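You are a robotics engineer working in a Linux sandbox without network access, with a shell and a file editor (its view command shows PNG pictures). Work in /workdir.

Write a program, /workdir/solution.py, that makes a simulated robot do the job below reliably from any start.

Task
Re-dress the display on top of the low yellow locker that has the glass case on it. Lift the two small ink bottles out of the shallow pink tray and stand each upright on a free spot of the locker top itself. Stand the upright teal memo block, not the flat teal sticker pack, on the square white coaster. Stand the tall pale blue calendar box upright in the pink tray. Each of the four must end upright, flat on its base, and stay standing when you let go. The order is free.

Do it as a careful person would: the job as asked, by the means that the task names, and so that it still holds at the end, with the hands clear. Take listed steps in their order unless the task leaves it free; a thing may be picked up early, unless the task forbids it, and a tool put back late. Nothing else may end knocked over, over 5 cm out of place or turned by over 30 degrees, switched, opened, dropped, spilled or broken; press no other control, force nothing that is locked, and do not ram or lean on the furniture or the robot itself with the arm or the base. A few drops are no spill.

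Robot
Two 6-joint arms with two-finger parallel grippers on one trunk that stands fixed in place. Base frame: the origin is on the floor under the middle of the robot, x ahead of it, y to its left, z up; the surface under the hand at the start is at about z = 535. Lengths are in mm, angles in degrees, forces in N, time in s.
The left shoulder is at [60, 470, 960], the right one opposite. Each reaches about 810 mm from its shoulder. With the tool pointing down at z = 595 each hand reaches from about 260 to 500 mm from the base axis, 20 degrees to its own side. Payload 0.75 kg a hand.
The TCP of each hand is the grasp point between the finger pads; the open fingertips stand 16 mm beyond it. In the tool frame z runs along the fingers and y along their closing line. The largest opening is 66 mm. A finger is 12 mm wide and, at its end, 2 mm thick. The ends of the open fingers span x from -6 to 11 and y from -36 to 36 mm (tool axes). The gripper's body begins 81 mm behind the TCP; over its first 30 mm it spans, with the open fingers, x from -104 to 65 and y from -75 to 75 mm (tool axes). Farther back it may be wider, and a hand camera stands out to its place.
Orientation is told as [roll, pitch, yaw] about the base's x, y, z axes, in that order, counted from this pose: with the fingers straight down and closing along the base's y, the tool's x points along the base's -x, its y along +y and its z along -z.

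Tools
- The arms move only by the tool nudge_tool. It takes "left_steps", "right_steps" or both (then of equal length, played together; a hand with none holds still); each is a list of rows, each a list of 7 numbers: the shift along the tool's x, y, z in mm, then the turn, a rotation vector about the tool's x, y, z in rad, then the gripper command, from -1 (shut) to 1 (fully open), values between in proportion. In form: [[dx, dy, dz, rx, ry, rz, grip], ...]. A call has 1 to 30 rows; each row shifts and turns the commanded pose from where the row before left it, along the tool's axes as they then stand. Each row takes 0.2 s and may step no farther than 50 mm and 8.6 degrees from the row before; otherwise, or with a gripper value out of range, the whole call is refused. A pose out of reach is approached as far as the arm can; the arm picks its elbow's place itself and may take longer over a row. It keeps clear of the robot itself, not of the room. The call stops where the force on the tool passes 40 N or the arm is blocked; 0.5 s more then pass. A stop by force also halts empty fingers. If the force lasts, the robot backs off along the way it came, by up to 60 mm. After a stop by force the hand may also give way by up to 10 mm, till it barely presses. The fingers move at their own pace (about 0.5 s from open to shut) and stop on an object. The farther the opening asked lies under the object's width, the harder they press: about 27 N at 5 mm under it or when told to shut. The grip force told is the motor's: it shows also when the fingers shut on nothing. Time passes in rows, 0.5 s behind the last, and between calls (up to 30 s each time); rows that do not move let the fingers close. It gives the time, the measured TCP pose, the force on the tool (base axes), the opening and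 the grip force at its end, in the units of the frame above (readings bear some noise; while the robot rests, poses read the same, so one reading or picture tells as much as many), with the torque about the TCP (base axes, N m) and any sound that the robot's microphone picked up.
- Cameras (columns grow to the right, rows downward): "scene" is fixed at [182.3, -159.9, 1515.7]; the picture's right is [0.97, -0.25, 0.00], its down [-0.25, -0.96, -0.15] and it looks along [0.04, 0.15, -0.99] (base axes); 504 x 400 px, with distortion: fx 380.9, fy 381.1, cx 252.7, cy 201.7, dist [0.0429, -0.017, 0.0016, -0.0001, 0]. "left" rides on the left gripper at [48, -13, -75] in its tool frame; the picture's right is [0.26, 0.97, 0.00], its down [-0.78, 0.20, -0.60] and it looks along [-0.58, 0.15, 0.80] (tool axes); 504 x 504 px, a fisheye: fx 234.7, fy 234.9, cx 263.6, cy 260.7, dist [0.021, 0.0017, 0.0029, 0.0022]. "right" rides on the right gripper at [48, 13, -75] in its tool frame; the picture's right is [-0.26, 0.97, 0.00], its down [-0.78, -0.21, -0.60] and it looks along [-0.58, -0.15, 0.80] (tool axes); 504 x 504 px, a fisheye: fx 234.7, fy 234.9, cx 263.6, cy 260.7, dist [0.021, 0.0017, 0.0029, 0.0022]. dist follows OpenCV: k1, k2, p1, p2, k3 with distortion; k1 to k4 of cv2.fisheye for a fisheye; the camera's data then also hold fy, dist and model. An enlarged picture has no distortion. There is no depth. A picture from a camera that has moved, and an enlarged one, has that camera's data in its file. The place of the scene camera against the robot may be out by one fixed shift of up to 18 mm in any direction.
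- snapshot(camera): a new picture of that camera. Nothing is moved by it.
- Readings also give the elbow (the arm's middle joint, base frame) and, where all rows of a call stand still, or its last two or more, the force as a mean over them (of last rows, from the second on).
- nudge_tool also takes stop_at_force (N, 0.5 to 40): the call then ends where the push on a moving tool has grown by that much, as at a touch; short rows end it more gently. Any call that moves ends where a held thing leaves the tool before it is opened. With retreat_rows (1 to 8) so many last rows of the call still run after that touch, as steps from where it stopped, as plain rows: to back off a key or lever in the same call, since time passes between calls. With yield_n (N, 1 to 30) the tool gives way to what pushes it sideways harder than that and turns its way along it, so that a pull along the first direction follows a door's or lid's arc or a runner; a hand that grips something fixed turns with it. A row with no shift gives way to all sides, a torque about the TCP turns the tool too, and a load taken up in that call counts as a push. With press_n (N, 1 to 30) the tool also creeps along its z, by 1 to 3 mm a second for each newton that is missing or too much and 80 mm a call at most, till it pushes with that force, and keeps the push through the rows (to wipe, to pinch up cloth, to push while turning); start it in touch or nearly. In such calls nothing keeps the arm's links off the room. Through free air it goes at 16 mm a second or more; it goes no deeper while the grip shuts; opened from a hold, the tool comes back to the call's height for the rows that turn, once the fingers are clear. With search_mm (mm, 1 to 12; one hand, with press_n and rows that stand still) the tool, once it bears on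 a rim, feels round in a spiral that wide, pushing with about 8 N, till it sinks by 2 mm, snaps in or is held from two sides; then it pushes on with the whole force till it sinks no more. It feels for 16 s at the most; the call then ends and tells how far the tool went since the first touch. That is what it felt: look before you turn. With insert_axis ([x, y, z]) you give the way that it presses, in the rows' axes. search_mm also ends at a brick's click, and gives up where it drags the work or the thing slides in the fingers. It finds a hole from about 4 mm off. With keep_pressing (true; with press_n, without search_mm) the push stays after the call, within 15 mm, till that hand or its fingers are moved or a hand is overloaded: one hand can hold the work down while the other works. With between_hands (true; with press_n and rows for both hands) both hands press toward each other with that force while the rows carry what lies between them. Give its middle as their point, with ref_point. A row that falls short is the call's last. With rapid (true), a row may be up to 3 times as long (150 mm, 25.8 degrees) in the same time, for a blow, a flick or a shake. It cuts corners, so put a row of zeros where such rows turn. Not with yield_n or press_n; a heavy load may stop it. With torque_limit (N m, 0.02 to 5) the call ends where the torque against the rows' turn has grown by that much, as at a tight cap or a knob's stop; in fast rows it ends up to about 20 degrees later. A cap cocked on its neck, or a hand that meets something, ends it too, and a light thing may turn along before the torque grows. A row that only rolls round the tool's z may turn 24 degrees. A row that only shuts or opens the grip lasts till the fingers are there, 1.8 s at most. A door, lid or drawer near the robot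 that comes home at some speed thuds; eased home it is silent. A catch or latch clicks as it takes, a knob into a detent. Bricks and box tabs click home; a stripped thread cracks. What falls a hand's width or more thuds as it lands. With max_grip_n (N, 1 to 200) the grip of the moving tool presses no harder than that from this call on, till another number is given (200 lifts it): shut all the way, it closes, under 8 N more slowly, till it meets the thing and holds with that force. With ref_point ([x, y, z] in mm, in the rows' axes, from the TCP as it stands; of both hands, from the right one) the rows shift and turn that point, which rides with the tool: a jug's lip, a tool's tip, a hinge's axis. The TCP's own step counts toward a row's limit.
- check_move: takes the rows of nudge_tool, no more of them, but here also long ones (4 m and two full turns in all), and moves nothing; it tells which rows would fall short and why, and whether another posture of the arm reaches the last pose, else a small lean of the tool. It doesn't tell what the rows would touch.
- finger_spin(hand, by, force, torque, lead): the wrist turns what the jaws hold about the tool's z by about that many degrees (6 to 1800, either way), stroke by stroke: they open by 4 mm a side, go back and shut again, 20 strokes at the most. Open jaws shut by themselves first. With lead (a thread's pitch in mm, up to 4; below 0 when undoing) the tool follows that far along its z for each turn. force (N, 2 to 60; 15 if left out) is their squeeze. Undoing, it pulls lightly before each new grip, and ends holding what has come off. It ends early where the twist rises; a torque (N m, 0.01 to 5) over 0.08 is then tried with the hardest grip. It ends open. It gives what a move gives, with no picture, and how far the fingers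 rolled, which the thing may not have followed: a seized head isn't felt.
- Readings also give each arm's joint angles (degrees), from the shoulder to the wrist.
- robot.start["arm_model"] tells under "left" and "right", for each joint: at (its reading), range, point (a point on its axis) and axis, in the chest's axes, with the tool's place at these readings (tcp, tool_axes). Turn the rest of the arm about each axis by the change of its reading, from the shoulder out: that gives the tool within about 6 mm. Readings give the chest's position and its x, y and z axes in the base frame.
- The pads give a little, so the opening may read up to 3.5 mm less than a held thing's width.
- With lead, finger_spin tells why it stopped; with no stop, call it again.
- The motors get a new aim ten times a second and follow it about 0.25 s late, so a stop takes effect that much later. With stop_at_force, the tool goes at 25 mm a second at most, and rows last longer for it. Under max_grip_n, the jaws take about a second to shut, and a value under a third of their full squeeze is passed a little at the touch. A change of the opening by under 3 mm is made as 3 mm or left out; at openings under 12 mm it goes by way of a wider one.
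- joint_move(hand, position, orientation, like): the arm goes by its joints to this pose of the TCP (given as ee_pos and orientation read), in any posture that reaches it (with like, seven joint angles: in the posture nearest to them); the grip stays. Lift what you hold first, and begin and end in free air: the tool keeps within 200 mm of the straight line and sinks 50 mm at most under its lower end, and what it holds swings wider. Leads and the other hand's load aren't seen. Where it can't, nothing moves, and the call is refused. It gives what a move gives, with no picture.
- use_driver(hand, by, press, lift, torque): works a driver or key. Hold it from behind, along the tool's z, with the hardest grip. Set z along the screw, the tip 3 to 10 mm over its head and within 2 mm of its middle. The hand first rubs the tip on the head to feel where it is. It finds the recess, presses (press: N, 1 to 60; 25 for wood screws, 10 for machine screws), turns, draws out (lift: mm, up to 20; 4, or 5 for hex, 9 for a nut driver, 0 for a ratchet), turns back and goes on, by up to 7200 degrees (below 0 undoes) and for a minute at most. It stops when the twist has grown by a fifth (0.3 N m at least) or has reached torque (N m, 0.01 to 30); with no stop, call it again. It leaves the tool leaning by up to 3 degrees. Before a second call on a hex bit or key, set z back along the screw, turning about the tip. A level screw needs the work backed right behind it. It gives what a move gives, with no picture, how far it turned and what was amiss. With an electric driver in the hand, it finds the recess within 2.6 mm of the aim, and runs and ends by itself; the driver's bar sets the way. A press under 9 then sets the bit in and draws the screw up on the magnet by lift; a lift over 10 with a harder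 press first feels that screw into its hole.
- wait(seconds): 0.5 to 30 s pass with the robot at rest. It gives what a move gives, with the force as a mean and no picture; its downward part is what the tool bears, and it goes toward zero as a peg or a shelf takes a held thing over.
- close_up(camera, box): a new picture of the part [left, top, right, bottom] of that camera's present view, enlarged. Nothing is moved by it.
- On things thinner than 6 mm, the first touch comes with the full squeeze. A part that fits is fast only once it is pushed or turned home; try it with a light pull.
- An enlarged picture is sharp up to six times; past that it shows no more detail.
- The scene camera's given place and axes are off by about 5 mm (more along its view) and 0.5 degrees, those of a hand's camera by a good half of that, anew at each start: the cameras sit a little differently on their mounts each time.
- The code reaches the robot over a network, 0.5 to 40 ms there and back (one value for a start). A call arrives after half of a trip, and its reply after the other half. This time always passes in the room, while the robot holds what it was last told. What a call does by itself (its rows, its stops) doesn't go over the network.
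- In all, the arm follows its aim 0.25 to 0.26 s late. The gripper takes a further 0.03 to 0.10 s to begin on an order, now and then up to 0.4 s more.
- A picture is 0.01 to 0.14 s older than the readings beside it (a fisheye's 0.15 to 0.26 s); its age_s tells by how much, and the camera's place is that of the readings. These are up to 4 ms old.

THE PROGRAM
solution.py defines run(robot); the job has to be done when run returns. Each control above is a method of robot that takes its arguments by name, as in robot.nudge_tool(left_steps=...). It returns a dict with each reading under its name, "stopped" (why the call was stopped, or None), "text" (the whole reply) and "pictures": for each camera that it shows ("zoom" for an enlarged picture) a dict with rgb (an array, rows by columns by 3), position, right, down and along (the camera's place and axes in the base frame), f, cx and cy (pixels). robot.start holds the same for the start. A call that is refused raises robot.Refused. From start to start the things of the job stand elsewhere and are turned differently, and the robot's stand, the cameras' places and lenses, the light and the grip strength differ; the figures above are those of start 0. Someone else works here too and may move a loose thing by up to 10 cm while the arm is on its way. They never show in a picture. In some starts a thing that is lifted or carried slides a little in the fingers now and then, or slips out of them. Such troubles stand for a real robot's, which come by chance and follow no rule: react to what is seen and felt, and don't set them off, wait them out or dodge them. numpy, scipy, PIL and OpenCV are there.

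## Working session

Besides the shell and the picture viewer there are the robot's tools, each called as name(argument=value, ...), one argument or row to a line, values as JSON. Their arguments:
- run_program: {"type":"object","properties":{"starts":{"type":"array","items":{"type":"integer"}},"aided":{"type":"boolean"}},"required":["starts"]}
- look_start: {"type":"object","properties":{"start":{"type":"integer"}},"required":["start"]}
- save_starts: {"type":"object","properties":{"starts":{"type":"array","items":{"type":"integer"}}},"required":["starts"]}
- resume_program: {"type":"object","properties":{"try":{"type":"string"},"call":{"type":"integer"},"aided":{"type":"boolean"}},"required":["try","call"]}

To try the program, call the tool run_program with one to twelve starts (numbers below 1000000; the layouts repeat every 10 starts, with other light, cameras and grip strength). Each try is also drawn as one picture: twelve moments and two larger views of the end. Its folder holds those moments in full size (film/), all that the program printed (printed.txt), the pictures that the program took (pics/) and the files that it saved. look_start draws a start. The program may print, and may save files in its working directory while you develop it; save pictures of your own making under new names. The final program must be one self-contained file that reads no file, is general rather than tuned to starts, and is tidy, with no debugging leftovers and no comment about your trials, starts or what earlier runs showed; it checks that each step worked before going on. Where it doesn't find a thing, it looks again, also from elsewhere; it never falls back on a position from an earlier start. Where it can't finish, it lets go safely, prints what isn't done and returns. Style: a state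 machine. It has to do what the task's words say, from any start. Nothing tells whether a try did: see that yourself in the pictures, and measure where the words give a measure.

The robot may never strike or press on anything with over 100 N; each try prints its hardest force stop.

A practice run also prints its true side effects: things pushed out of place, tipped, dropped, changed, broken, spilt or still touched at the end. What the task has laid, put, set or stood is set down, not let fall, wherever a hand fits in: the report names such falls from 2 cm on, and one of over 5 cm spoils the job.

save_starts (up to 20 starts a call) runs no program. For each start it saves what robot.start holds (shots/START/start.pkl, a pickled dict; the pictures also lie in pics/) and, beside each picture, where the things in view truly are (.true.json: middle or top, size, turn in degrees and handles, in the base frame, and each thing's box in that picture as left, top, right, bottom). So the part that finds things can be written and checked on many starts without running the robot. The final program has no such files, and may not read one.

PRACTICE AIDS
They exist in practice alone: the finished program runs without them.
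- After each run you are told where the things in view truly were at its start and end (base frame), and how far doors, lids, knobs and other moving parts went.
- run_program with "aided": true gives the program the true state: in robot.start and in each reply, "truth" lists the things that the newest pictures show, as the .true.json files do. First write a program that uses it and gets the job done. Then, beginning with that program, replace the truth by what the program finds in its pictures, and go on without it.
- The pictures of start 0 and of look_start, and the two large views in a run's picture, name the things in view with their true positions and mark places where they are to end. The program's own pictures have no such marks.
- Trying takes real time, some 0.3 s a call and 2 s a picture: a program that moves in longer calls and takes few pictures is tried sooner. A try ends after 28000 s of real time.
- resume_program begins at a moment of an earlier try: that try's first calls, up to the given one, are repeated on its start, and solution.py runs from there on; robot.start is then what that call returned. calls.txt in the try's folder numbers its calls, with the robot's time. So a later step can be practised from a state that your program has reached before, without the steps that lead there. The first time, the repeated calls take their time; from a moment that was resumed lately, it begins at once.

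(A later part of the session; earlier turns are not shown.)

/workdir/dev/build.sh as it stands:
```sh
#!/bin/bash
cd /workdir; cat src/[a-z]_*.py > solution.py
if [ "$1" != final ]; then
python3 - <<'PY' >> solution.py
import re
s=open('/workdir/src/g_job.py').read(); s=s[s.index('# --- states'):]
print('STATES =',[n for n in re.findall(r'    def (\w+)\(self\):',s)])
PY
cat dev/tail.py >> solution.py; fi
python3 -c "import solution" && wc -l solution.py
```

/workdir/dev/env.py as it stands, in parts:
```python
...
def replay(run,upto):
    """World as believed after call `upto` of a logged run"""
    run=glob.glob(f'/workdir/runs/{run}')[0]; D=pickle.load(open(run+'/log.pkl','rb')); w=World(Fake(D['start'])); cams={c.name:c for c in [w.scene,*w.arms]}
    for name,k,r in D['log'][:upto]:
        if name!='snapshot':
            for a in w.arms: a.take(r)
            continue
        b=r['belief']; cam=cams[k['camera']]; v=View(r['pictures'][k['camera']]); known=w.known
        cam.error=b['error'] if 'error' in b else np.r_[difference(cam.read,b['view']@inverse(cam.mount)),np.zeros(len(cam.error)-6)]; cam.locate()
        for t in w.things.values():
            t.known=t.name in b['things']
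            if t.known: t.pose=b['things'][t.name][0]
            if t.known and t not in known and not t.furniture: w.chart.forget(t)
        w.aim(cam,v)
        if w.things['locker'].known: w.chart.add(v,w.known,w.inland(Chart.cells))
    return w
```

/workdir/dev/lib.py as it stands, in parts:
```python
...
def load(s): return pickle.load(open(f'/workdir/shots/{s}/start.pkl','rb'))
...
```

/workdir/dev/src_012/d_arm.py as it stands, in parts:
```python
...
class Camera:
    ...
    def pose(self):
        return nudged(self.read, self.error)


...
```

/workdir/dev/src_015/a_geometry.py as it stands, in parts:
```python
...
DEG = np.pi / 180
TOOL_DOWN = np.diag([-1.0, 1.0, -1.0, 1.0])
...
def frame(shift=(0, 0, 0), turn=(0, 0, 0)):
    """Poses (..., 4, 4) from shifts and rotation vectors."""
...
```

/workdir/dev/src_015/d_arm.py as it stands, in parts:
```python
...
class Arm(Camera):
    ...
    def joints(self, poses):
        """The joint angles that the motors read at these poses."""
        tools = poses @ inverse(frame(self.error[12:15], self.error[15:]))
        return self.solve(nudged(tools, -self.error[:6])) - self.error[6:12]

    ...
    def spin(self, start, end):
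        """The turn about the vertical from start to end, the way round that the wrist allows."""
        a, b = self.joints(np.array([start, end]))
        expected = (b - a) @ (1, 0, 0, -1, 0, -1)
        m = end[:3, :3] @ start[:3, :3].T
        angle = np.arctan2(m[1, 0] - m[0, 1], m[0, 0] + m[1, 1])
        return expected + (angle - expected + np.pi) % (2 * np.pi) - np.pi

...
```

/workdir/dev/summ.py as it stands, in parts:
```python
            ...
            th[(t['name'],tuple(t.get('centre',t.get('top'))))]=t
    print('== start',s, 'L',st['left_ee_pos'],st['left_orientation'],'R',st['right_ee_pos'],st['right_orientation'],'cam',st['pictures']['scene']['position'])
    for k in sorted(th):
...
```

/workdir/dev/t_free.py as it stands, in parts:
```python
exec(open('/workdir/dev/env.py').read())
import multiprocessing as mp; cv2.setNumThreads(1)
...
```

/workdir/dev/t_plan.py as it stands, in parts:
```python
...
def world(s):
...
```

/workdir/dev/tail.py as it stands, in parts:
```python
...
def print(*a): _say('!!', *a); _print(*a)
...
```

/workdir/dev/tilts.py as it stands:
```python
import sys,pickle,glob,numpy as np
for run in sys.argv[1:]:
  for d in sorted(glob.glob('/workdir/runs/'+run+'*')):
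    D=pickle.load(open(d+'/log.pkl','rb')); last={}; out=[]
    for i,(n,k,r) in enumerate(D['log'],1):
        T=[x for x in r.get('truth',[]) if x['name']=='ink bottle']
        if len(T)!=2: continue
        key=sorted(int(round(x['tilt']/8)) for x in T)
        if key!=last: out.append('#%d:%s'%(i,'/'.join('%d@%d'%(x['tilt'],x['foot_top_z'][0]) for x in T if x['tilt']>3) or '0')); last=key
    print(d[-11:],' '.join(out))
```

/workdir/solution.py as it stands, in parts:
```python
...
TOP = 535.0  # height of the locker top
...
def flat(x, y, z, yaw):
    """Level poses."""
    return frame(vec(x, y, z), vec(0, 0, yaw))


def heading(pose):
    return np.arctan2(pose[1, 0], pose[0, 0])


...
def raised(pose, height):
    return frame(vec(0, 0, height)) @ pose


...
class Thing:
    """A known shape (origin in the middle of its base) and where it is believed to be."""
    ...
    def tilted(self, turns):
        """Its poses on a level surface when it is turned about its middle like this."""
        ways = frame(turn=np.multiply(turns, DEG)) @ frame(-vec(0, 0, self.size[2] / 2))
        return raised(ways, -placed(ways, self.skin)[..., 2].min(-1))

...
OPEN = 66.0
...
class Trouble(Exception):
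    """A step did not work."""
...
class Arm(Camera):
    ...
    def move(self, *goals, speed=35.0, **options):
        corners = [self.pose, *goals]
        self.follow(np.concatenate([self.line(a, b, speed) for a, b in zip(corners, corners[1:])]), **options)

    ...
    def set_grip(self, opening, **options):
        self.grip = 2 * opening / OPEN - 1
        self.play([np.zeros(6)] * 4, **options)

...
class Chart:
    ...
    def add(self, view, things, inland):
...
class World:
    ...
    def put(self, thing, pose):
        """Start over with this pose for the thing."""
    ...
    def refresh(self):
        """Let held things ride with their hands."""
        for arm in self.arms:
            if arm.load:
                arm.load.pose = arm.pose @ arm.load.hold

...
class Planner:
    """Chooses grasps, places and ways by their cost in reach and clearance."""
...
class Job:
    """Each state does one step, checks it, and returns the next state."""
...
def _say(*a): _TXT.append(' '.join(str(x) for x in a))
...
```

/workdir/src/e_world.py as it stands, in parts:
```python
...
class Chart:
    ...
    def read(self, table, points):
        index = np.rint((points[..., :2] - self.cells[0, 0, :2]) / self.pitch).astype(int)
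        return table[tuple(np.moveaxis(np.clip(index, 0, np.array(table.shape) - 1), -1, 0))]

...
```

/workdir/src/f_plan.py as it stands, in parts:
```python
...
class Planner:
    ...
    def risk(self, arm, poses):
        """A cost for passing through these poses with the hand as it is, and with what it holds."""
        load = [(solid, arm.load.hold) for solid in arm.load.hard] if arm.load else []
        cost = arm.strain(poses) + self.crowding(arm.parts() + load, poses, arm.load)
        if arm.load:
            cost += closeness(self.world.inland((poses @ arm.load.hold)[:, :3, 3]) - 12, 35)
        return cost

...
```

```bash
cd /workdir && cat > dev/knock.py <<'E'

# ======================= practice harness: tip each bottle over once =======================
_release = Job.release; _knocked = set(); _stances = Thing.stances
def stances(self):
    if not self.small or self.name in _knocked: return _stances(self)
    return self.tilted([(54, 0, 0), (-54, 0, 0), (0, 58, 0), (0, -58, 0)])
Thing.stances = stances
_goals = Planner.goals
def goals(self, arm, thing, base):
    g, c = _goals(self, arm, thing, base)
    if thing.small and thing.name not in _knocked: c = c - 3 * (np.arange(len(c)) % 4) ** 2
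    return g, c
Planner.goals = goals
def release(self):
    arm, thing = self.arm, self.thing
    if not thing.small or thing.name in _knocked or thing.pose[2, 2] > 0.8:
        return _release(self)
    _knocked.add(thing.name); _say('== KNOCK')
    arm.move(raised(arm.pose, 6), speed=4); arm.set_grip(OPEN); self.world.refresh(); arm.load = None
    self.world.put(thing, flat(*thing.pose[:2, 3], TOP, heading(thing.pose)))
    thing.dropped = True
    raise Trouble('knocked over for practice')
Job.release = release
E
dev/build.sh; cat dev/knock.py >> solution.py
```

```text
1801 solution.py
```

run_program(
  starts=[50,54,59],
  aided=true,
)

```text
start 50: the program ran to its end; ended at 591 s after 328 calls; force stops 0; side effects: ink tipped; picture: runs/017_start50/film.png
truly, at the start (base frame, mm): ink bottle middle [375.0, -190.0, 567.0], turned -166.0 degrees; near locker top top [370.0, -190.0, 535.0], turned -90.0 degrees; ink bottle middle [357.0, -122.0, 567.0], turned -166.0 degrees; memo block middle [470.0, 173.0, 585.0], turned 67.0 degrees; coaster middle [270.0, 66.0, 537.0], turned -160.0 degrees; boxed desk calendar middle [297.0, -354.0, 590.0], turned 4.0 degrees; nib drying tray middle [366.0, -156.0, 542.0], turned -76.0 degrees; candy pouch middle [605.0, -262.0, 750.0], turned -91.0 degrees; wooden bookmark middle [470.0, 35.0, 640.0], turned -90.0 degrees; wooden bookmark middle [473.0, 35.0, 640.0], turned -90.0 degrees; wooden bookmark middle [476.0, 35.0, 640.0], turned -90.0 degrees; display glass middle [460.0, 35.0, 600.0], turned 0.0 degrees; candy pouch middle [671.0, -267.0, 750.0], turned -91.0 degrees; candy pouch middle [604.0, -134.0, 750.0], turned -89.0 degrees; wooden bookmark middle [519.0, -74.0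, 633.0], turned -90.0 degrees; enamel pin box middle [440.0, -490.0, 574.0], turned -88.0 degrees
truly, at the end (base frame, mm): ink bottle middle [429.0, -277.0, 563.0], turned 56.0 degrees; near locker top top [370.0, -190.0, 535.0], turned -90.0 degrees; ink bottle middle [327.0, -23.0, 556.0], turned -75.0 degrees; memo block middle [272.0, 64.0, 589.0], turned 19.0 degrees; coaster middle [270.0, 66.0, 537.0], turned -160.0 degrees; boxed desk calendar middle [366.0, -155.0, 594.0], turned 104.0 degrees; nib drying tray middle [366.0, -156.0, 542.0], turned -76.0 degrees; guest book middle [340.0, 450.0, 559.0], turned -86.0 degrees; glass display case lid middle [409.0, -630.0, 633.0], turned to -0.0 degrees (shut 0.0, open 100.0); enamel pin box middle [360.0, -490.0, 554.0], turned -91.0 degrees; guest book middle [340.0, 450.0, 543.0], turned -90.0 degrees; enamel pin box middle [440.0, -490.0, 574.0], turned -88.0 degrees; enamel pin box middle [390.0, -580.0, 571.0], turned -85.0 degrees; prompt card deck middle [530.0, 425.0, 589.0], turned -90.0 degrees; glass display case middle [410.0, -630.0, 582.0], turned -90.0 degrees; prompt card deck middle [530.0, 515.0, 589.0], turned -90.0 degrees
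truly, parts that move: glass display case lid turns from 0 (shut) to 100 (open) degrees: -0 at the start, -0 to -0 on the way, -0 at the end; near locker second door turns from 0 (shut) to 105 (open) degrees: 0 at the start, 0 to 0 on the way, 0 at the end; near locker third door turns from 0 (shut) to 105 (open) degrees: 0 at the start, 0 to 0 on the way, 0 at the end
release: knocked over for practice
carry: the place for the white-capped bottle keeps changing
carry: the place for the white-capped bottle keeps changing
carry: the place for the white-capped bottle keeps changing
carry: the place for the white-capped bottle keeps changing
carry: the place for the white-capped bottle keeps changing
release: knocked over for practice
approach: the white-capped bottle is not seen where it should be
No safe grasp for the white-capped bottle as it is seen to stand.
No safe grasp for the white-capped bottle as it is seen to stand.
No safe grasp for the white-capped bottle as it is seen to stand.
No safe grasp for the white-capped bottle as it is seen to stand.
No safe grasp for the white-capped bottle as it is seen to stand.
No safe grasp for the white-capped bottle as it is seen to stand.
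Not done: the white-capped bottle does not stand on the locker.

start 54: the program ran to its end; ended at 568 s after 296 calls; force stops 0; side effects: none; picture: runs/017_start54/film.png
truly, at the start (base frame, mm): ink bottle middle [374.0, -128.0, 567.0], turned 149.0 degrees; near locker top top [420.0, -140.0, 535.0], turned -90.0 degrees; ink bottle middle [410.0, -68.0, 567.0], turned 149.0 degrees; memo block middle [548.0, 188.0, 585.0], turned -57.0 degrees; coaster middle [391.0, 111.0, 537.0], turned -64.0 degrees; boxed desk calendar middle [534.0, -263.0, 590.0], turned 141.0 degrees; nib drying tray middle [392.0, -98.0, 542.0], turned -121.0 degrees; candy pouch middle [655.0, -212.0, 750.0], turned -91.0 degrees; wooden bookmark middle [520.0, 85.0, 640.0], turned -90.0 degrees; wooden bookmark middle [523.0, 85.0, 640.0], turned -90.0 degrees; wooden bookmark middle [526.0, 85.0, 640.0], turned -90.0 degrees; candy pouch middle [654.0, -84.0, 750.0], turned -89.0 degrees; enamel pin box middle [490.0, -440.0, 574.0], turned -88.0 degrees; candy pouch middle [721.0, -217.0, 750.0], turned -91.0 degrees; wooden bookmark middle [569.0, -24.0, 633.0], turned -90.0 degrees; wooden bookmark middle [571.0, -24.0, 632.0], turned -90.0 degrees
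truly, at the end (base frame, mm): ink bottle middle [332.0, -279.0, 563.0], turned 56.0 degrees; near locker top top [420.0, -140.0, 535.0], turned -90.0 degrees; ink bottle middle [434.0, -290.0, 563.0], turned 59.0 degrees; memo block middle [393.0, 109.0, 589.0], turned -109.0 degrees; coaster middle [391.0, 111.0, 537.0], turned -64.0 degrees; boxed desk calendar middle [391.0, -98.0, 594.0], turned 60.0 degrees; nib drying tray middle [392.0, -98.0, 542.0], turned -121.0 degrees; glass display case lid middle [459.0, -580.0, 633.0], turned to -0.0 degrees (shut 0.0, open 100.0); guest book middle [390.0, 500.0, 559.0], turned -86.0 degrees; enamel pin box middle [410.0, -440.0, 554.0], turned -91.0 degrees; guest book middle [390.0, 500.0, 543.0], turned -90.0 degrees; enamel pin box middle [440.0, -530.0, 571.0], turned -85.0 degrees; enamel pin box middle [490.0, -440.0, 574.0], turned -88.0 degrees; glass display case middle [460.0, -580.0, 582.0], turned -90.0 degrees; sticker pack middle [461.0, 333.0, 539.0], turned -75.0 degrees; prompt card deck middle [580.0, 475.0, 589.0], turned -90.0 degrees
truly, parts that move: glass display case lid turns from 0 (shut) to 100 (open) degrees: -0 at the start, -0 to -0 on the way, -0 at the end; near locker second door turns from 0 (shut) to 105 (open) degrees: 0 at the start, 0 to 0 on the way, 0 at the end; near locker third door turns from 0 (shut) to 105 (open) degrees: 0 at the start, 0 to 0 on the way, 0 at the end
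release: knocked over for practice
approach: the black-capped bottle is not seen where it should be
release: knocked over for practice

start 59: the program ran to its end; ended at 166 s after 120 calls; force stops 0; side effects: ink tipped; picture: runs/017_start59/film.png
truly, at the start (base frame, mm): ink bottle middle [319.0, -79.0, 567.0], turned 110.0 degrees; near locker top top [420.0, -140.0, 535.0], turned -90.0 degrees; ink bottle middle [385.0, -55.0, 567.0], turned 110.0 degrees; memo block middle [552.0, 197.0, 585.0], turned 29.0 degrees; coaster middle [361.0, 82.0, 537.0], turned -10.0 degrees; boxed desk calendar middle [530.0, -156.0, 590.0], turned 84.0 degrees; nib drying tray middle [352.0, -67.0, 542.0], turned -160.0 degrees; candy pouch middle [655.0, -212.0, 750.0], turned -91.0 degrees; wooden bookmark middle [520.0, 85.0, 640.0], turned -90.0 degrees; wooden bookmark middle [523.0, 85.0, 640.0], turned -90.0 degrees; wooden bookmark middle [526.0, 85.0, 640.0], turned -90.0 degrees; candy pouch middle [721.0, -217.0, 750.0], turned -91.0 degrees; candy pouch middle [654.0, -84.0, 750.0], turned -89.0 degrees; display glass middle [510.0, 85.0, 600.0], turned 0.0 degrees; enamel pin box middle [490.0, -440.0, 574.0], turned -88.0 degrees; sticker pack middle [433.0, 216.0, 539.0], turned -90.0 degrees
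truly, at the end (base frame, mm): ink bottle middle [349.0, -323.0, 552.0], turned -103.0 degrees; near locker top top [420.0, -140.0, 535.0], turned -90.0 degrees; ink bottle middle [385.0, -55.0, 567.0], turned 110.0 degrees; memo block middle [552.0, 197.0, 585.0], turned 29.0 degrees; coaster middle [361.0, 82.0, 537.0], turned -10.0 degrees; boxed desk calendar middle [530.0, -156.0, 590.0], turned 84.0 degrees; nib drying tray middle [352.0, -67.0, 542.0], turned -160.0 degrees; enamel pin box middle [410.0, -440.0, 554.0], turned -91.0 degrees; enamel pin box middle [490.0, -440.0, 574.0], turned -88.0 degrees; near locker third door middle [267.0, -346.0, 363.0], turned to 0.0 degrees (shut 0.0, open 105.0); enamel pin box middle [440.0, -530.0, 571.0], turned -85.0 degrees; guest book middle [390.0, 500.0, 559.0], turned -86.0 degrees; guest book middle [390.0, 500.0, 543.0], turned -90.0 degrees; glass display case lid middle [459.0, -580.0, 633.0], turned to -0.0 degrees (shut 0.0, open 100.0); glass display case middle [460.0, -580.0, 582.0], turned -90.0 degrees; display glass middle [540.0, -24.0, 573.0], turned 0.0 degrees
truly, parts that move: glass display case lid turns from 0 (shut) to 100 (open) degrees: -0 at the start, -0 to -0 on the way, -0 at the end; near locker second door turns from 0 (shut) to 105 (open) degrees: 0 at the start, 0 to 0 on the way, 0 at the end; near locker third door turns from 0 (shut) to 105 (open) degrees: 0 at the start, 0 to 0 on the way, 0 at the end
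release: knocked over for practice
survey: there is no clear way for the right hand
back_off: the right arm fell short of its goal
back_off: the right arm fell short of its goal
back_off: the right arm fell short of its goal
back_off: the right arm fell short of its goal
back_off: the right arm fell short of its goal
back_off: the right arm fell short of its goal
back_off: the right arm fell short of its goal
back_off: the right arm fell short of its goal
back_off: the right arm fell short of its goal
back_off: the right arm fell short of its goal
back_off: the right arm fell short of its goal
back_off: the right arm fell short of its goal
back_off: the right arm fell short of its goal
back_off: the right arm fell short of its goal
back_off: the right arm fell short of its goal
back_off: the right arm fell short of its goal
back_off: the right arm fell short of its goal
back_off: the right arm fell short of its goal
back_off: the right arm fell short of its goal
back_off: the right arm fell short of its goal
back_off: the right arm fell short of its goal
back_off: the right arm fell short of its goal
back_off: the right arm fell short of its goal
back_off: the right arm fell short of its goal
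back_off: the right arm fell short of its goal
back_off: the right arm fell short of its goal
back_off: the right arm fell short of its goal
back_off: the right arm fell short of its goal
Not done: the white-capped bottle does not stand on the locker.
Not done: the black-capped bottle does not stand on the locker.
Not done: the calendar box does not stand on the tray.
Not done: the memo block does not stand on the coaster.
```

```bash
cd /workdir && python3 dev/tilts.py 017; for s in 50 54; do grep -h -n -E '^pick.*bottle|^!!|KNOCK' runs/017_start$s/log.txt | cut -c1-170 | head -22; echo; done; grep -n KNOCK runs/017_start59/log.txt; awk '/KNOCK/{f=1} f' runs/017_start59/log.txt | head -30 | cut -c1-200
```

```text
017_start50 #1:0 #32:11@561 #34:21@560 #36:33@561 #38:43@564 #40:54@562 #53:90@535 #87:68@563 #89:47@565 #91:24@571 #111:0 #130:19@562 #132:39@560 #134:58@562 #138:60@547 #142:59@546 #148:60@546 #203:90@535
017_start54 #1:0 #19:13@565 #21:27@563 #23:40@564 #25:54@570 #39:90@535 #79:79@563 #81:67@562 #83:56@561 #85:45@562 #87:34@564 #89:24@566 #100:0 #122:10@563 #124:21@560 #126:32@561 #128:43@561 #130:54@563 #144:90@535 #170:78@655 #172:65@651 #174:53@650 #176:41@653 #178:35@651 #182:24@653 #196:0
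017_start59 #1:0 #19:9@562 #21:18@562 #23:27@562 #25:36@561 #27:45@562 #29:54@565 #60:90@535
22:pick black-capped bottle 1.2s cost 17.3 right at [ 378.8 -176.1  539. ] tool z [0.04, 0.4, -0.91] q [  32.6   14.1   89.7   88.9   20.4 -144.7]
32:pick black-capped bottle 0.9s cost 11.7 right at [ 377.8 -176.   539. ] tool z [-0.11, 0.49, -0.87] q [28.5 13.2 85.7 72.8 31.7 31. ]
95:== KNOCK
98:!! release: knocked over for practice
127:pick black-capped bottle 1.1s cost 160.1 right at [ 460.7 -312.5  556. ] tool z [0.13, -0.16, -0.98] q [ 23.4  13.2  78.8 -31.4  25.6 -82.9]
136:pick black-capped bottle 1.1s cost 66.3 right at [ 498.2 -359.6  551.9] tool z [0.27, -0.42, -0.86] q [ 28.    9.8  75.3 -58.7  37.9 137.9]
197:pick white-capped bottle 1.2s cost 18.1 right at [ 360.4 -107.3  538.8] tool z [0.39, 0.1, -0.91] q [ 55.8  14.2  84.6 -87.2  17.  119. ]
263:!! carry: the place for the white-capped bottle keeps changing
303:!! carry: the place for the white-capped bottle keeps changing
343:!! carry: the place for the white-capped bottle keeps changing
384:!! carry: the place for the white-capped bottle keeps changing
428:!! carry: the place for the white-capped bottle keeps changing
438:== KNOCK
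441:!! release: knocked over for practice
454:pick white-capped bottle 0.8s cost 46.7 right at [270.5   3.3 556. ] tool z [-0.17, 0.56, -0.81] q [53.2 10.5 78.4 90.4 29.5 35.3]
462:!! approach: the white-capped bottle is not seen where it should be
473:pick white-capped bottle 0.1s cost 1000.0
474:!! No safe grasp for the white-capped bottle as it is seen to stand.
532:pick white-capped bottle 0.1s cost 1000.0
533:!! No safe grasp for the white-capped bottle as it is seen to stand.
594:pick white-capped bottle 0.1s cost 1000.0
595:!! No safe grasp for the white-capped bottle as it is seen to stand.

20:pick black-capped bottle 1.1s cost 22.6 right at [ 364.5 -125.1  539. ] tool z [0.11, 0.18, -0.98] q [ 46.8  15.3  78.5  10.2  14.9 -20. ]
72:== KNOCK
75:!! release: knocked over for practice
87:pick black-capped bottle 1.1s cost 31.2 right at [ 422.1 -320.7  551.9] tool z [0.54, -0.39, -0.74] q [ 45.1  10.4  93.2 -90.5  40.6 -10.4]
99:!! approach: the black-capped bottle is not seen where it should be
118:pick black-capped bottle 0.8s cost 20.1 right at [ 446.3 -286.2  535. ] tool z [0.4, -0.07, -0.91] q [  32.9   14.    91.  -106.5   16.   149. ]
129:pick black-capped bottle 0.7s cost 97.9 right at [ 469.4 -301.4  552. ] tool z [0.58, -0.19, -0.79] q [  37.5   10.7   89.9 -110.4   31.7    0.1]
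189:pick white-capped bottle 0.4s cost 23.8 right at [400.4 -65.2 538.7] tool z [0.17, 0.26, -0.95] q [ 48.    9.9  66.7  12.4  14.9 -20.4]
248:== KNOCK
251:!! release: knocked over for practice
265:pick white-capped bottle 0.9s cost 56.6 right at [ 416.  -312.9  551.9] tool z [0.43, -0.26, -0.87] q [ 40.9  14.2  96.4 -93.5  27.8 -15.2]

93:== KNOCK
== KNOCK
#59  move r 4 [ 345.4 -329.3  563.5] err [-0.3 -1.2 -2.4 -0.1  0.1 -0.6] F [  3.4   2.6 -16.5] w 41.2
  put black-capped bottle [ 359.5 -346.7  535. ] yaw -129 up 1.00 
!! release: knocked over for practice
== recover
== back_off
#62  move r 11 [ 306.  -300.1  624.9] err [ 0.6  0.2 -0.4  0.4 -0.1  0.1] F [  4.5   3.5 -14.3] w 66.0
  put black-capped bottle [ 346.6 -341.9  535. ] yaw -109 up 1.00 
  put black-capped bottle [ 390. -420.  535.] yaw -60 up 1.00 
  put black-capped bottle [ 369. -447.  535.] yaw -52 up 1.00 
  put black-capped bottle [ 390. -420.  535.] yaw -84 up 1.00 
  put black-capped bottle [ 365.7 -346.   552. ] yaw -102 up 0.00 
#64 look r 5.2s [  1.5 -12.1   2.1  -1.4  -1.5   2.2] loc 84/18 cal 100/48 bla 68/83
== survey
  route 3.4s cost 1000
!! survey: there is no clear way for the right hand
== recover
== back_off
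!! back_off: the right arm fell short of its goal
== recover
== back_off
!! back_off: the right arm fell short of its goal
== recover
== back_off
!! back_off: the right arm fell short of its goal
== recover
== back_off
!! back_off: the right arm fell short of its goal
== recover
== back_off
```

```bash
cd /workdir && cat > /tmp/d.py <<'E'
exec(open('/workdir/dev/env.py').read())
w=replay('017_start59',64); P=Planner(w); arm=w.arms[1]
print('q',arm.joints(arm.pose)/DEG,'z',arm.pose[:3,2].round(2).tolist(),'risk',P.risk(arm,arm.pose[None]))
goal=frame((300,-450,850))@TOOL_DOWN; print('goal q',arm.joints(goal)/DEG, 'spin',arm.spin(arm.pose,goal)/DEG)
up=raised(arm.pose,np.arange(0,230,30)); print(arm.joints(up)/DEG, P.risk(arm,up))
q0,q1=arm.joints(np.array([arm.pose,goal])); 
D=pickle.load(open('/workdir/runs/017_start59/log.pkl','rb'))
for n,k,r in D['log'][61:70]:
    if n!='snapshot': print(n,r['stopped'],r['right_ee_pos'],r['right_joint angles'])
E
export OMP_NUM_THREADS=1 OPENBLAS_NUM_THREADS=1; python3 /tmp/d.py 2>&1 | head -30; sed -n 197,263p runs/017_start50/log.txt | cut -c1-190 | tail -42
```

```text
q [ 58.9  24.  110.4 -77.4  36.5  -3.5] z [0.49, -0.37, -0.79] risk [25.2]
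goal q [  8.   83.2 127.9   1.7  44.    8.6] spin -140.80737883787282
[[ 58.9  24.  110.4 -77.4  36.5  -3.5]
 [ 58.9  30.  113.7 -73.9  37.1  -7.9]
 [ 58.9  36.2 116.4 -69.8  38.1 -13.1]
 [ 58.9  42.4 118.5 -65.3  39.6 -19. ]
 [ 58.9  48.6 120.  -60.6  41.6 -25.4]
 [ 58.9  54.8 120.9 -56.   44.2 -31.8]
 [ 58.9  60.7 121.1 -51.7  47.4 -38.2]
 [ 58.9  66.2 120.7 -47.9  51.2 -44.2]] [25.2 23.6 31.8 34.6 34.6 34.6 34.6 34.7]
nudge_tool None [305.2, -287.9, 622.6] [58.9, 54.9, 0.0, 121.5, -77.3, 36.5, -3.4]
nudge_tool None [305.0, -288.2, 622.8] [59.0, 54.9, 0.0, 121.6, -77.2, 36.5, -3.6]
nudge_tool None [304.8, -288.1, 624.4] [59.0, 54.6, 0.0, 121.7, -77.2, 36.7, -3.6]
nudge_tool None [297.8, -281.8, 634.6] [60.7, 52.5, 0.0, 122.6, -73.9, 37.0, -5.5]
nudge_tool None [297.6, -281.7, 635.3] [60.8, 52.4, 0.0, 122.6, -73.7, 37.1, -5.6]
nudge_tool None [297.5, -281.8, 635.5] [60.8, 52.4, 0.0, 122.7, -73.7, 37.1, -5.7]
nudge_tool None [297.5, -281.9, 635.7] [60.8, 52.3, 0.0, 122.7, -73.7, 37.1, -5.7]
nudge_tool None [297.4, -281.9, 635.8] [60.8, 52.3, 0.0, 122.7, -73.7, 37.1, -5.7]
  route 0.0s cost 1000
  route 0.0s cost 1000
  route 0.0s cost 1000
  route 0.0s cost 1000
  route 0.0s cost 1000
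  route 0.0s cost 2 [280. -33. 597.] [280. -33. 579.]
#130  move r 10 [335.7 -82.3 596.9] err [-0.3  2.9  2.3  0.5 -0.3  0.3] F [-10.  -13.8   9.5] w 33.1
#131 look r 0.2s [ 1.1 20.4  1.3  2.5 -0.4 -5.8] loc 52/10 tra 100/22 coa 100/13 cal 71/14 whi 90/50 hold [  15.9   -1.    28.1    0.1 -156.5    0.2]
#132  move r 10 [308.  -57.5 596.9] err [ 2.6  1.7  0.6 -0.  -0.   0. ] F [ 4.6  5.5 -0.6] w 33.1
#133 look r 0.2s [ 4.7 19.3  1.5  0.6 -0.2 -6.2] tra 100/22 coa 100/50 whi 85/74 bla 90/59 hold [  14.8   -0.9   29.     0.3 -157.2    0.5]
#134  move r 10 [280.3 -32.7 596.9] err [ 0.5  0.4 -1.7 -0.2 -0.  -0.1] F [4.8 5.3 0.5] w 33.1
#135 look r 0.2s [ 6.9 12.4 -0.3 -0.9  1.7 -5.6] tra 100/22 coa 86/78 whi 83/57 tea 100/19 hold [  15.    -0.9   28.8    0.5 -157.3    0.6]
#136  move r 3 [280.3 -32.7 579. ] err [ 0.2 -3.2  0.9 -0.   0.1  0. ] F [-6.2 -8.5 11. ] w 33.1
#137 look r 0.2s [ 6.7 11.9 -0.7 -0.9  1.8 -5.6] tra 100/20 coa 88/89 whi 81/61 hold [  14.3   -0.9   29.2    0.8 -157.9    0.6]
  route 0.0s cost 2 [280. -33. 580.] [280. -33. 579.]
  route 0.0s cost 1000
  route 0.0s cost 1000
  route 0.0s cost 1000
  route 0.0s cost 1000
  route 0.0s cost 1000
  route 0.0s cost 1000
  route 0.0s cost 2 [280. -33. 580.] [280. -33. 579.]
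#138  move r 2 [280.3 -32.5 579.3] err [ 1.7  0.1  0.2  0.1 -0.1 -0.1] F [-5.5 -5.9 10.6] w 33.1
#139 look r 0.2s [ 6.7 11.6 -1.  -0.9  2.  -5.5] tra 100/18 coa 88/89 whi 86/53 hold [  14.3   -0.8   29.2    0.8 -158.     0.7]
  route 0.0s cost 2 [280. -33. 579.] [280. -33. 579.]
  route 0.0s cost 1000
  route 0.0s cost 1000
  route 0.0s cost 1000
  route 0.0s cost 1000
  route 0.0s cost 1000
  route 0.0s cost 2 [280. -33. 579.] [280. -33. 579.]
#140  move r 2 [280.3 -32.6 579.2] err [ 2.   0.2  0.2  0.1 -0.1 -0.3] F [0.4 0.9 3.8] w 33.1
#141 look r 0.2s [ 6.9 11.7 -1.  -0.8  2.1 -5.5] tra 100/18 coa 88/89 whi 89/51 hold [  14.4   -0.8   29.1    0.8 -158.1    0.7]
  route 0.0s cost 2 [280. -33. 579.] [280. -33. 579.]
  route 0.0s cost 1000
  route 0.0s cost 1000
  route 0.0s cost 1000
  route 0.0s cost 1000
  route 0.0s cost 2 [280. -33. 579.] [280. -33. 579.]
#142  move r 2 [280.2 -32.6 579.1] err [ 0.3 -1.7 -0.7 -0.  -0.2  0.2] F [ 2.4  5.3 -1.5] w 33.1
#143 look r 0.2s [ 6.9 11.7 -1.2 -0.8  2.1 -5.5] tra 100/18 coa 88/89 whi 85/50 hold [  14.2   -0.7   29.2    0.9 -158.2    0.7]
!! carry: the place for the white-capped bottle keeps changing
```

```bash
cd /workdir && sed -n 438,474p runs/017_start50/log.txt | cut -c1-190; echo; sed -n 72,135p runs/017_start54/log.txt | cut -c1-190 | grep -v route; cat dev/show.py | head -30
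```

```text
== KNOCK
#202  move r 4 [284.4 -27.6 572.7] err [-1.5 -1.8 -6.  -0.4  0.1  0.4] F [  6.6   8.9 -15.4] w 33.1
  put white-capped bottle [275.5  -2.5 535. ] yaw -77 up 1.00 
!! release: knocked over for practice
== recover
== back_off
#205  move r 11 [294.2 -77.4 630.1] err [-1.7 -0.  -0.7 -0.2  0.2  0.1] F [  6.5   9.2 -16.4] w 66.0
  put white-capped bottle [281.9 -15.3 535. ] yaw -69 up 1.00 
  put white-capped bottle [271.3   5.9 552. ] yaw 16 up 0.00 
  put white-capped bottle [270.3   5.6 556. ] yaw -72 up 0.00 
#207 look r 3.9s [ 7.8 10.6 -1.2 -1.3  2.5 -5.6] loc 33/12 tra 100/50 coa 88/89 whi 90/50 tea 61/50 tal 100/22
== survey
  route 0.0s cost 0 [292. -78. 850.] [ 300. -450.  850.]
#209  move r 33 [ 300. -450.  850.] err [-0.5  0.6  1.3  1.  -0.3 -0.4] F [14.   2.  -3.8] w 66.0
#210 look s 0.2s [-0.2 -0.1 -1.2  0.2  0.   0.2] loc 91/46 tra 100/100 coa 100/92 mem 80/100 cal 100/100 whi 72/100 bla 67/80 tea 100/100 pin 88/100 tal 94/94 low 100/75
== choose
pick white-capped bottle 0.8s cost 46.7 right at [270.5   3.3 556. ] tool z [-0.17, 0.56, -0.81] q [53.2 10.5 78.4 90.4 29.5 35.3]
== approach
  route 0.0s cost 0 [297. -85. 851.] [297. -85. 677.]
#212  move r 29 [297.2 -85.2 677.1] err [-5.4 -2.6 -8.  -0.9  0.6  0.6] F [-6.7 -5.9  9.9] w 66.0
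#213 look r 1.5s [ 7.7 11.1 -0.3 -1.1  2.  -5.7] loc 54/17 tra 100/52 coa 100/92 mem 100/15 cal 86/30 whi 95/57 tea 71/80 tal 100/30
#214  move r 11 [284.1 -41.9 614.8] err [ 4.  -4.7  0.2 -0.2 -0.1 -0.6] F [-4.7 -9.1 10.9] w 66.0
#215  move r 2 [284.1 -41.9 614.8] err [ 0.8  0.3  0.4  0.  -0.2  0.2] F [ -7.8 -10.   11.4] w 66.0
#216 look r 3.2s [ 7.5 11.8 -0.4 -1.   2.2 -5.7] tra 100/35 coa 97/92 whi 0/100 tea 83/46 tal 100/11
!! approach: the white-capped bottle is not seen where it should be
== recover
== back_off
#218  move r 11 [298.5 -85.4 679.7] err [ 2.3  1.4 -0.9  0.2  0.1  0.1] F [  8.1   7.9 -14.8] w 66.0
  put white-capped bottle [326.1  21.7 552. ] yaw 8 up 0.00 
#220 look r 3.6s [ 8.  10.7  0.  -0.9  2.  -5.7] loc 46/17 tra 100/56 coa 100/92 mem 100/30 cal 93/32 whi 87/76 tea 73/100 tal 100/38
== survey
  route 0.0s cost 0 [300. -85. 850.] [ 300. -450.  850.]
#222  move r 29 [ 300. -450.  850.] err [-2.5  0.9  3.   0.6 -0.7 -0.6] F [10.6  1.5 -2.5] w 66.0
#223 look s 0.2s [-0.2 -0.1 -1.5  0.2 -0.   0.2] loc 91/46 tra 100/100 coa 97/94 mem 82/100 cal 100/100 whi 86/90 bla 66/78 tea 100/100 pin 88/100 tal 94/94 low 100/72
== choose
pick white-capped bottle 0.1s cost 1000.0
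!! No safe grasp for the white-capped bottle as it is seen to stand.

== KNOCK
#38  move r 4 [ 383.4 -292.2  571.7] err [-2.4 -1.5 -3.7 -0.3  0.6  0.3] F [  3.8   4.9 -17.2] w 41.0
  put black-capped bottle [ 408.8 -312.1  535. ] yaw -122 up 1.00 
!! release: knocked over for practice
== recover
== back_off
#41  move r 11 [ 334.2 -264.5  626.4] err [ 1.2  1.1 -0.   0.1 -0.3 -0.1] F [  4.7   5.5 -15.2] w 66.0
  put black-capped bottle [ 411.9 -314.1  535. ] yaw -124 up 1.00 
  put black-capped bottle [ 421.  -322.2  552. ] yaw -127 up 0.00 
#43 look r 4.6s [-3.4  0.9  0.9 -0.7 -0.4  0.7] loc 86/17 cal 100/57 bla 87/78 low 100/16
== survey
#45  move r 49 [ 300. -450.  850.] err [-0.2 -0.1  0.7  0.8  0.1  0. ] F [12.1  2.1 -4.2] w 66.0
#46 look s 0.2s [ 0.2 -0.1 10.2  0.5 -0.2  0.1] loc 80/62 tra 100/100 coa 100/100 mem 67/100 cal 100/100 whi 77/95 bla 91/85 tea 100/100 pin 69/100 tal 100/97 low 100/80
== choose
pick black-capped bottle 1.1s cost 31.2 right at [ 422.1 -320.7  551.9] tool z [0.54, -0.39, -0.74] q [ 45.1  10.4  93.2 -90.5  40.6 -10.4]
== approach
#48  move r 46 [ 334.1 -257.4  660.8] err [ 0.4 -3.9 -2.7 -0.8  0.2  0.3] F [-4.  -5.9  9.9] w 66.0
  put black-capped bottle [ 422.1 -320.8  551.9] yaw -126 up 0.00 
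#49 look r 4.2s [-3.8  1.2  0.9 -0.9 -0.4  0.6] loc 72/25 tra 77/18 cal 100/64 bla 72/78 low 100/11
#50  move r 11 [ 376.  -287.6  603.6] err [-0.2 -1.5 -0.1  0.1 -0.  -0.4] F [-5.5 -5.   9.8] w 66.0
#51  move r 2 [ 376.  -287.6  603.6] err [ 0.5  0.3 -1.   0.1 -0.   0. ] F [-3.6 -5.9  9.4] w 66.0
  put black-capped bottle [ 438. -285.  535.] yaw -36 up 1.00 
  put black-capped bottle [ 414.3 -267.2  556. ] yaw 119 up 0.00 
  put black-capped bottle [ 472.1 -302.2  552. ] yaw -128 up 0.00 
#52 look r 4.9s [-3.3  0.8  0.5 -0.9 -0.4  0.6] loc 100/10 tra 100/10 cal 100/57 bla 0/100
!! approach: the black-capped bottle is not seen where it should be
== recover
== back_off
#54  move r 11 [ 333.9 -255.5  661.3] err [ 0.7 -0.1  0.9 -0.2 -0.2 -0.1] F [  4.8   6.  -13.3] w 66.0
  put black-capped bottle [ 438. -282.  535.] yaw -44 up 1.00 
  put black-capped bottle [ 438. -279.  535.] yaw 180 up 1.00 
  put black-capped bottle [ 378. -402.  535.] yaw -76 up 1.00 
#56 look r 5.0s [-3.9  1.3  0.8 -0.9 -0.3  0.6] loc 62/27 tra 72/22 cal 100/66 bla 0/100 low 100/13
== survey
#58  move r 46 [ 300. -450.  850.] err [1.  0.9 1.4 0.7 0.1 0. ] F [13.   1.5 -6.5] w 66.0
#59 look s 0.2s [ 0.2 -0.1 10.1  0.5 -0.2  0.2] loc 78/62 tra 100/100 coa 100/100 mem 67/100 cal 100/100 whi 77/95 tea 100/100 pin 69/100 tal 97/97 low 100/80
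#60  move r 12 [ 380.  -320.8  790. ] err [-0.9 -1.  -4.1 -0.5  0.5  0.2] F [2.7 0.2 6. ] w 66.0
  put black-capped bottle [ 447. -285.  535.] yaw -92 up 1.00 
  put black-capped bottle [ 447. -285.  535.] yaw -172 up 1.00 
  put black-capped bottle [ 447. -288.  535.] yaw -36 up 1.00 
#61 look r 3.6s [-7.8 -1.3 -0.9 -0.8  0.7  0.9] loc 62/29 tra 69/89 coa 100/13 cal 100/44 whi 80/83 bla 67/66
== choose
pick black-capped bottle 0.8s cost 20.1 right at [ 446.3 -286.2  535. ] tool z [0.4, -0.07, -0.91] q [  32.9   14.    91.  -106.5   16.   149. ]
== approach
#62  move r 15 [ 391.3 -276.   672.2] err [-0.4 -1.8  0.6  0.1 -0.4  0.1] F [-5.7 -4.7 10.5] w 66.0
  put black-capped bottle [ 446.2 -286.4  535. ] yaw -104 up 1.00 
  put black-capped bottle [ 435. -279.  535.] yaw -36 up 1.00 
  put black-capped bottle [ 438. -279.  535.] yaw -116 up 1.00 
  put black-capped bottle [ 435. -279.  535.] yaw 0 up 1.00 
  put black-capped bottle [ 471.7 -300.6  552. ] yaw -126 up 0.00 
#63 look r 5.4s [-3.  -0.9 -0.  -1.3 -0.6  0.5] tra 100/37 cal 84/52 bla 80/73 low 100/13
== choose
pick black-capped bottle 0.7s cost 97.9 right at [ 469.4 -301.4  552. ] tool z [0.58, -0.19, -0.79] q [  37.5   10.7   89.9 -110.4   31.7    0.1]
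== approach
#65  move r 51 [ 381.9 -265.5  661.9] err [-0.4  0.9 -0.5 -0.   0.2  0.2] F [-5.3 -4.4  9.9] w 66.0
  put black-capped bottle [ 469.8 -301.6  551.9] yaw -128 up -0.00 
#66 look r 4.3s [-2.4  0.9  1.8 -0.6 -0.3  0.7] loc 67/24 tra 83/50 cal 97/72 bla 63/78 low 100/11
#67  move r 12 [ 426.9 -280.7  600.9] err [ 0.2 -1.  -0.4  0.2  0.3 -0. ] F [-5.8 -4.1 10.9] w 66.0
"""show.py run call[:colour][@x,y,size] ...  overlays of logged beliefs"""
exec(open('/workdir/dev/env.py').read())
run=glob.glob(f'/workdir/runs/{sys.argv[1]}*')[0]; D=pickle.load(open(run+'/log.pkl','rb')); T={t.name:t for t in make_things()}; ims=[]
SZ=int(os.environ.get('SZ',500))
for a in sys.argv[2:]:
    if a=='chart':
        seen,bare=D['chart']; im=np.zeros(seen.shape+(3,),np.uint8); im[seen>0]=(0,160,160); im[bare<.5*seen]=(0,0,255)
        ims.append(cv2.resize(im[::-1,::-1],None,fx=SZ/350,fy=SZ/350,interpolation=cv2.INTER_NEAREST)); continue
    a,_,crop=a.partition('@'); n,_,col=a.partition(':'); name,k,r=D['log'][int(n)-1]
    v=View(r['pictures'][k['camera']]); v.pose=r['belief']['view']
    x0,y0,sz=map(int,crop.split(',')) if crop else (0,0,504); f=SZ/sz
    src=np.uint8(255*v.colours[col][...,None].repeat(3,2)) if col else np.uint8(255*(v.rgb[:,:,::-1]/255)**.75)
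    im=cv2.resize(src[y0:y0+sz,x0:x0+sz],None,fx=f,fy=f,interpolation=cv2.INTER_CUBIC)
    for nm,(pose,sg) in r['belief']['things'].items():
        for s in T[nm].shown:
            P,o,rim=s.outline(pose,v.eye); u,w=v.project(P[rim])
            for p,q in zip(u,w):
                if abs(p)<1e4 and abs(q)<1e4: cv2.circle(im,(int((p-x0+.5)*f),int((q-y0+.5)*f)),1,(0,0,255) if sg>=.5 else (255,0,255),-1)
    cv2.putText(im,a,(5,18),0,.55,(0,255,0),1); ims.append(im)
sheet(ims,int(os.environ.get('COLS',3)))
```

```bash
cd /workdir && cat > /tmp/d.py <<'E'
import pickle,sys
for run,a,b in (('017_start54',36,64),('017_start50',200,224)):
    D=pickle.load(open(f'/workdir/runs/{run}/log.pkl','rb'))
    for i,(n,k,r) in enumerate(D['log'],1):
        if a<=i<=b and n=='snapshot': print(i,k,r.get('taken'),[(x['centre'],x['yaw'],x['tilt']) for x in r['truth'] if x['name']=='ink bottle'])
    print()
E
python3 /tmp/d.py | cut -c1-220; SZ=400 COLS=4 python3 dev/show.py 017_start54 49 52 56 63
```

```text
43 {'camera': 'right'}  [([409.0, -305.0, 552.0], -126.0, 90), ([410.0, -68.0, 567.0], 149.0, 0)]
46 {'camera': 'scene'}  [([409.0, -305.0, 552.0], -126.0, 90), ([410.0, -68.0, 567.0], 149.0, 0)]
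49 {'camera': 'right'}  [([409.0, -305.0, 552.0], -126.0, 90), ([410.0, -68.0, 567.0], 149.0, 0)]
52 {'camera': 'right'}  [([457.0, -284.0, 552.0], -125.0, 90), ([410.0, -68.0, 567.0], 149.0, 0)]
56 {'camera': 'right'}  [([457.0, -284.0, 552.0], -125.0, 90), ([410.0, -68.0, 567.0], 149.0, 0)]
59 {'camera': 'scene'}  [([457.0, -284.0, 552.0], -125.0, 90), ([410.0, -68.0, 567.0], 149.0, 0)]
61 {'camera': 'right'}  [([457.0, -284.0, 552.0], -125.0, 90), ([410.0, -68.0, 567.0], 149.0, 0)]
63 {'camera': 'right'}  [([457.0, -284.0, 552.0], -125.0, 90), ([410.0, -68.0, 567.0], 149.0, 0)]

207 {'camera': 'right'}  [([429.0, -277.0, 563.0], 56.0, 0), ([277.0, -39.0, 556.0], -75.0, 90)]
210 {'camera': 'scene'}  [([429.0, -277.0, 563.0], 56.0, 0), ([277.0, -39.0, 556.0], -75.0, 90)]
213 {'camera': 'right'}  [([429.0, -277.0, 563.0], 56.0, 0), ([277.0, -39.0, 556.0], -75.0, 90)]
216 {'camera': 'right'}  [([429.0, -277.0, 563.0], 56.0, 0), ([327.0, -23.0, 556.0], -75.0, 90)]
220 {'camera': 'right'}  [([429.0, -277.0, 563.0], 56.0, 0), ([327.0, -23.0, 556.0], -75.0, 90)]
223 {'camera': 'scene'}  [([429.0, -277.0, 563.0], 56.0, 0), ([327.0, -23.0, 556.0], -75.0, 90)]
```

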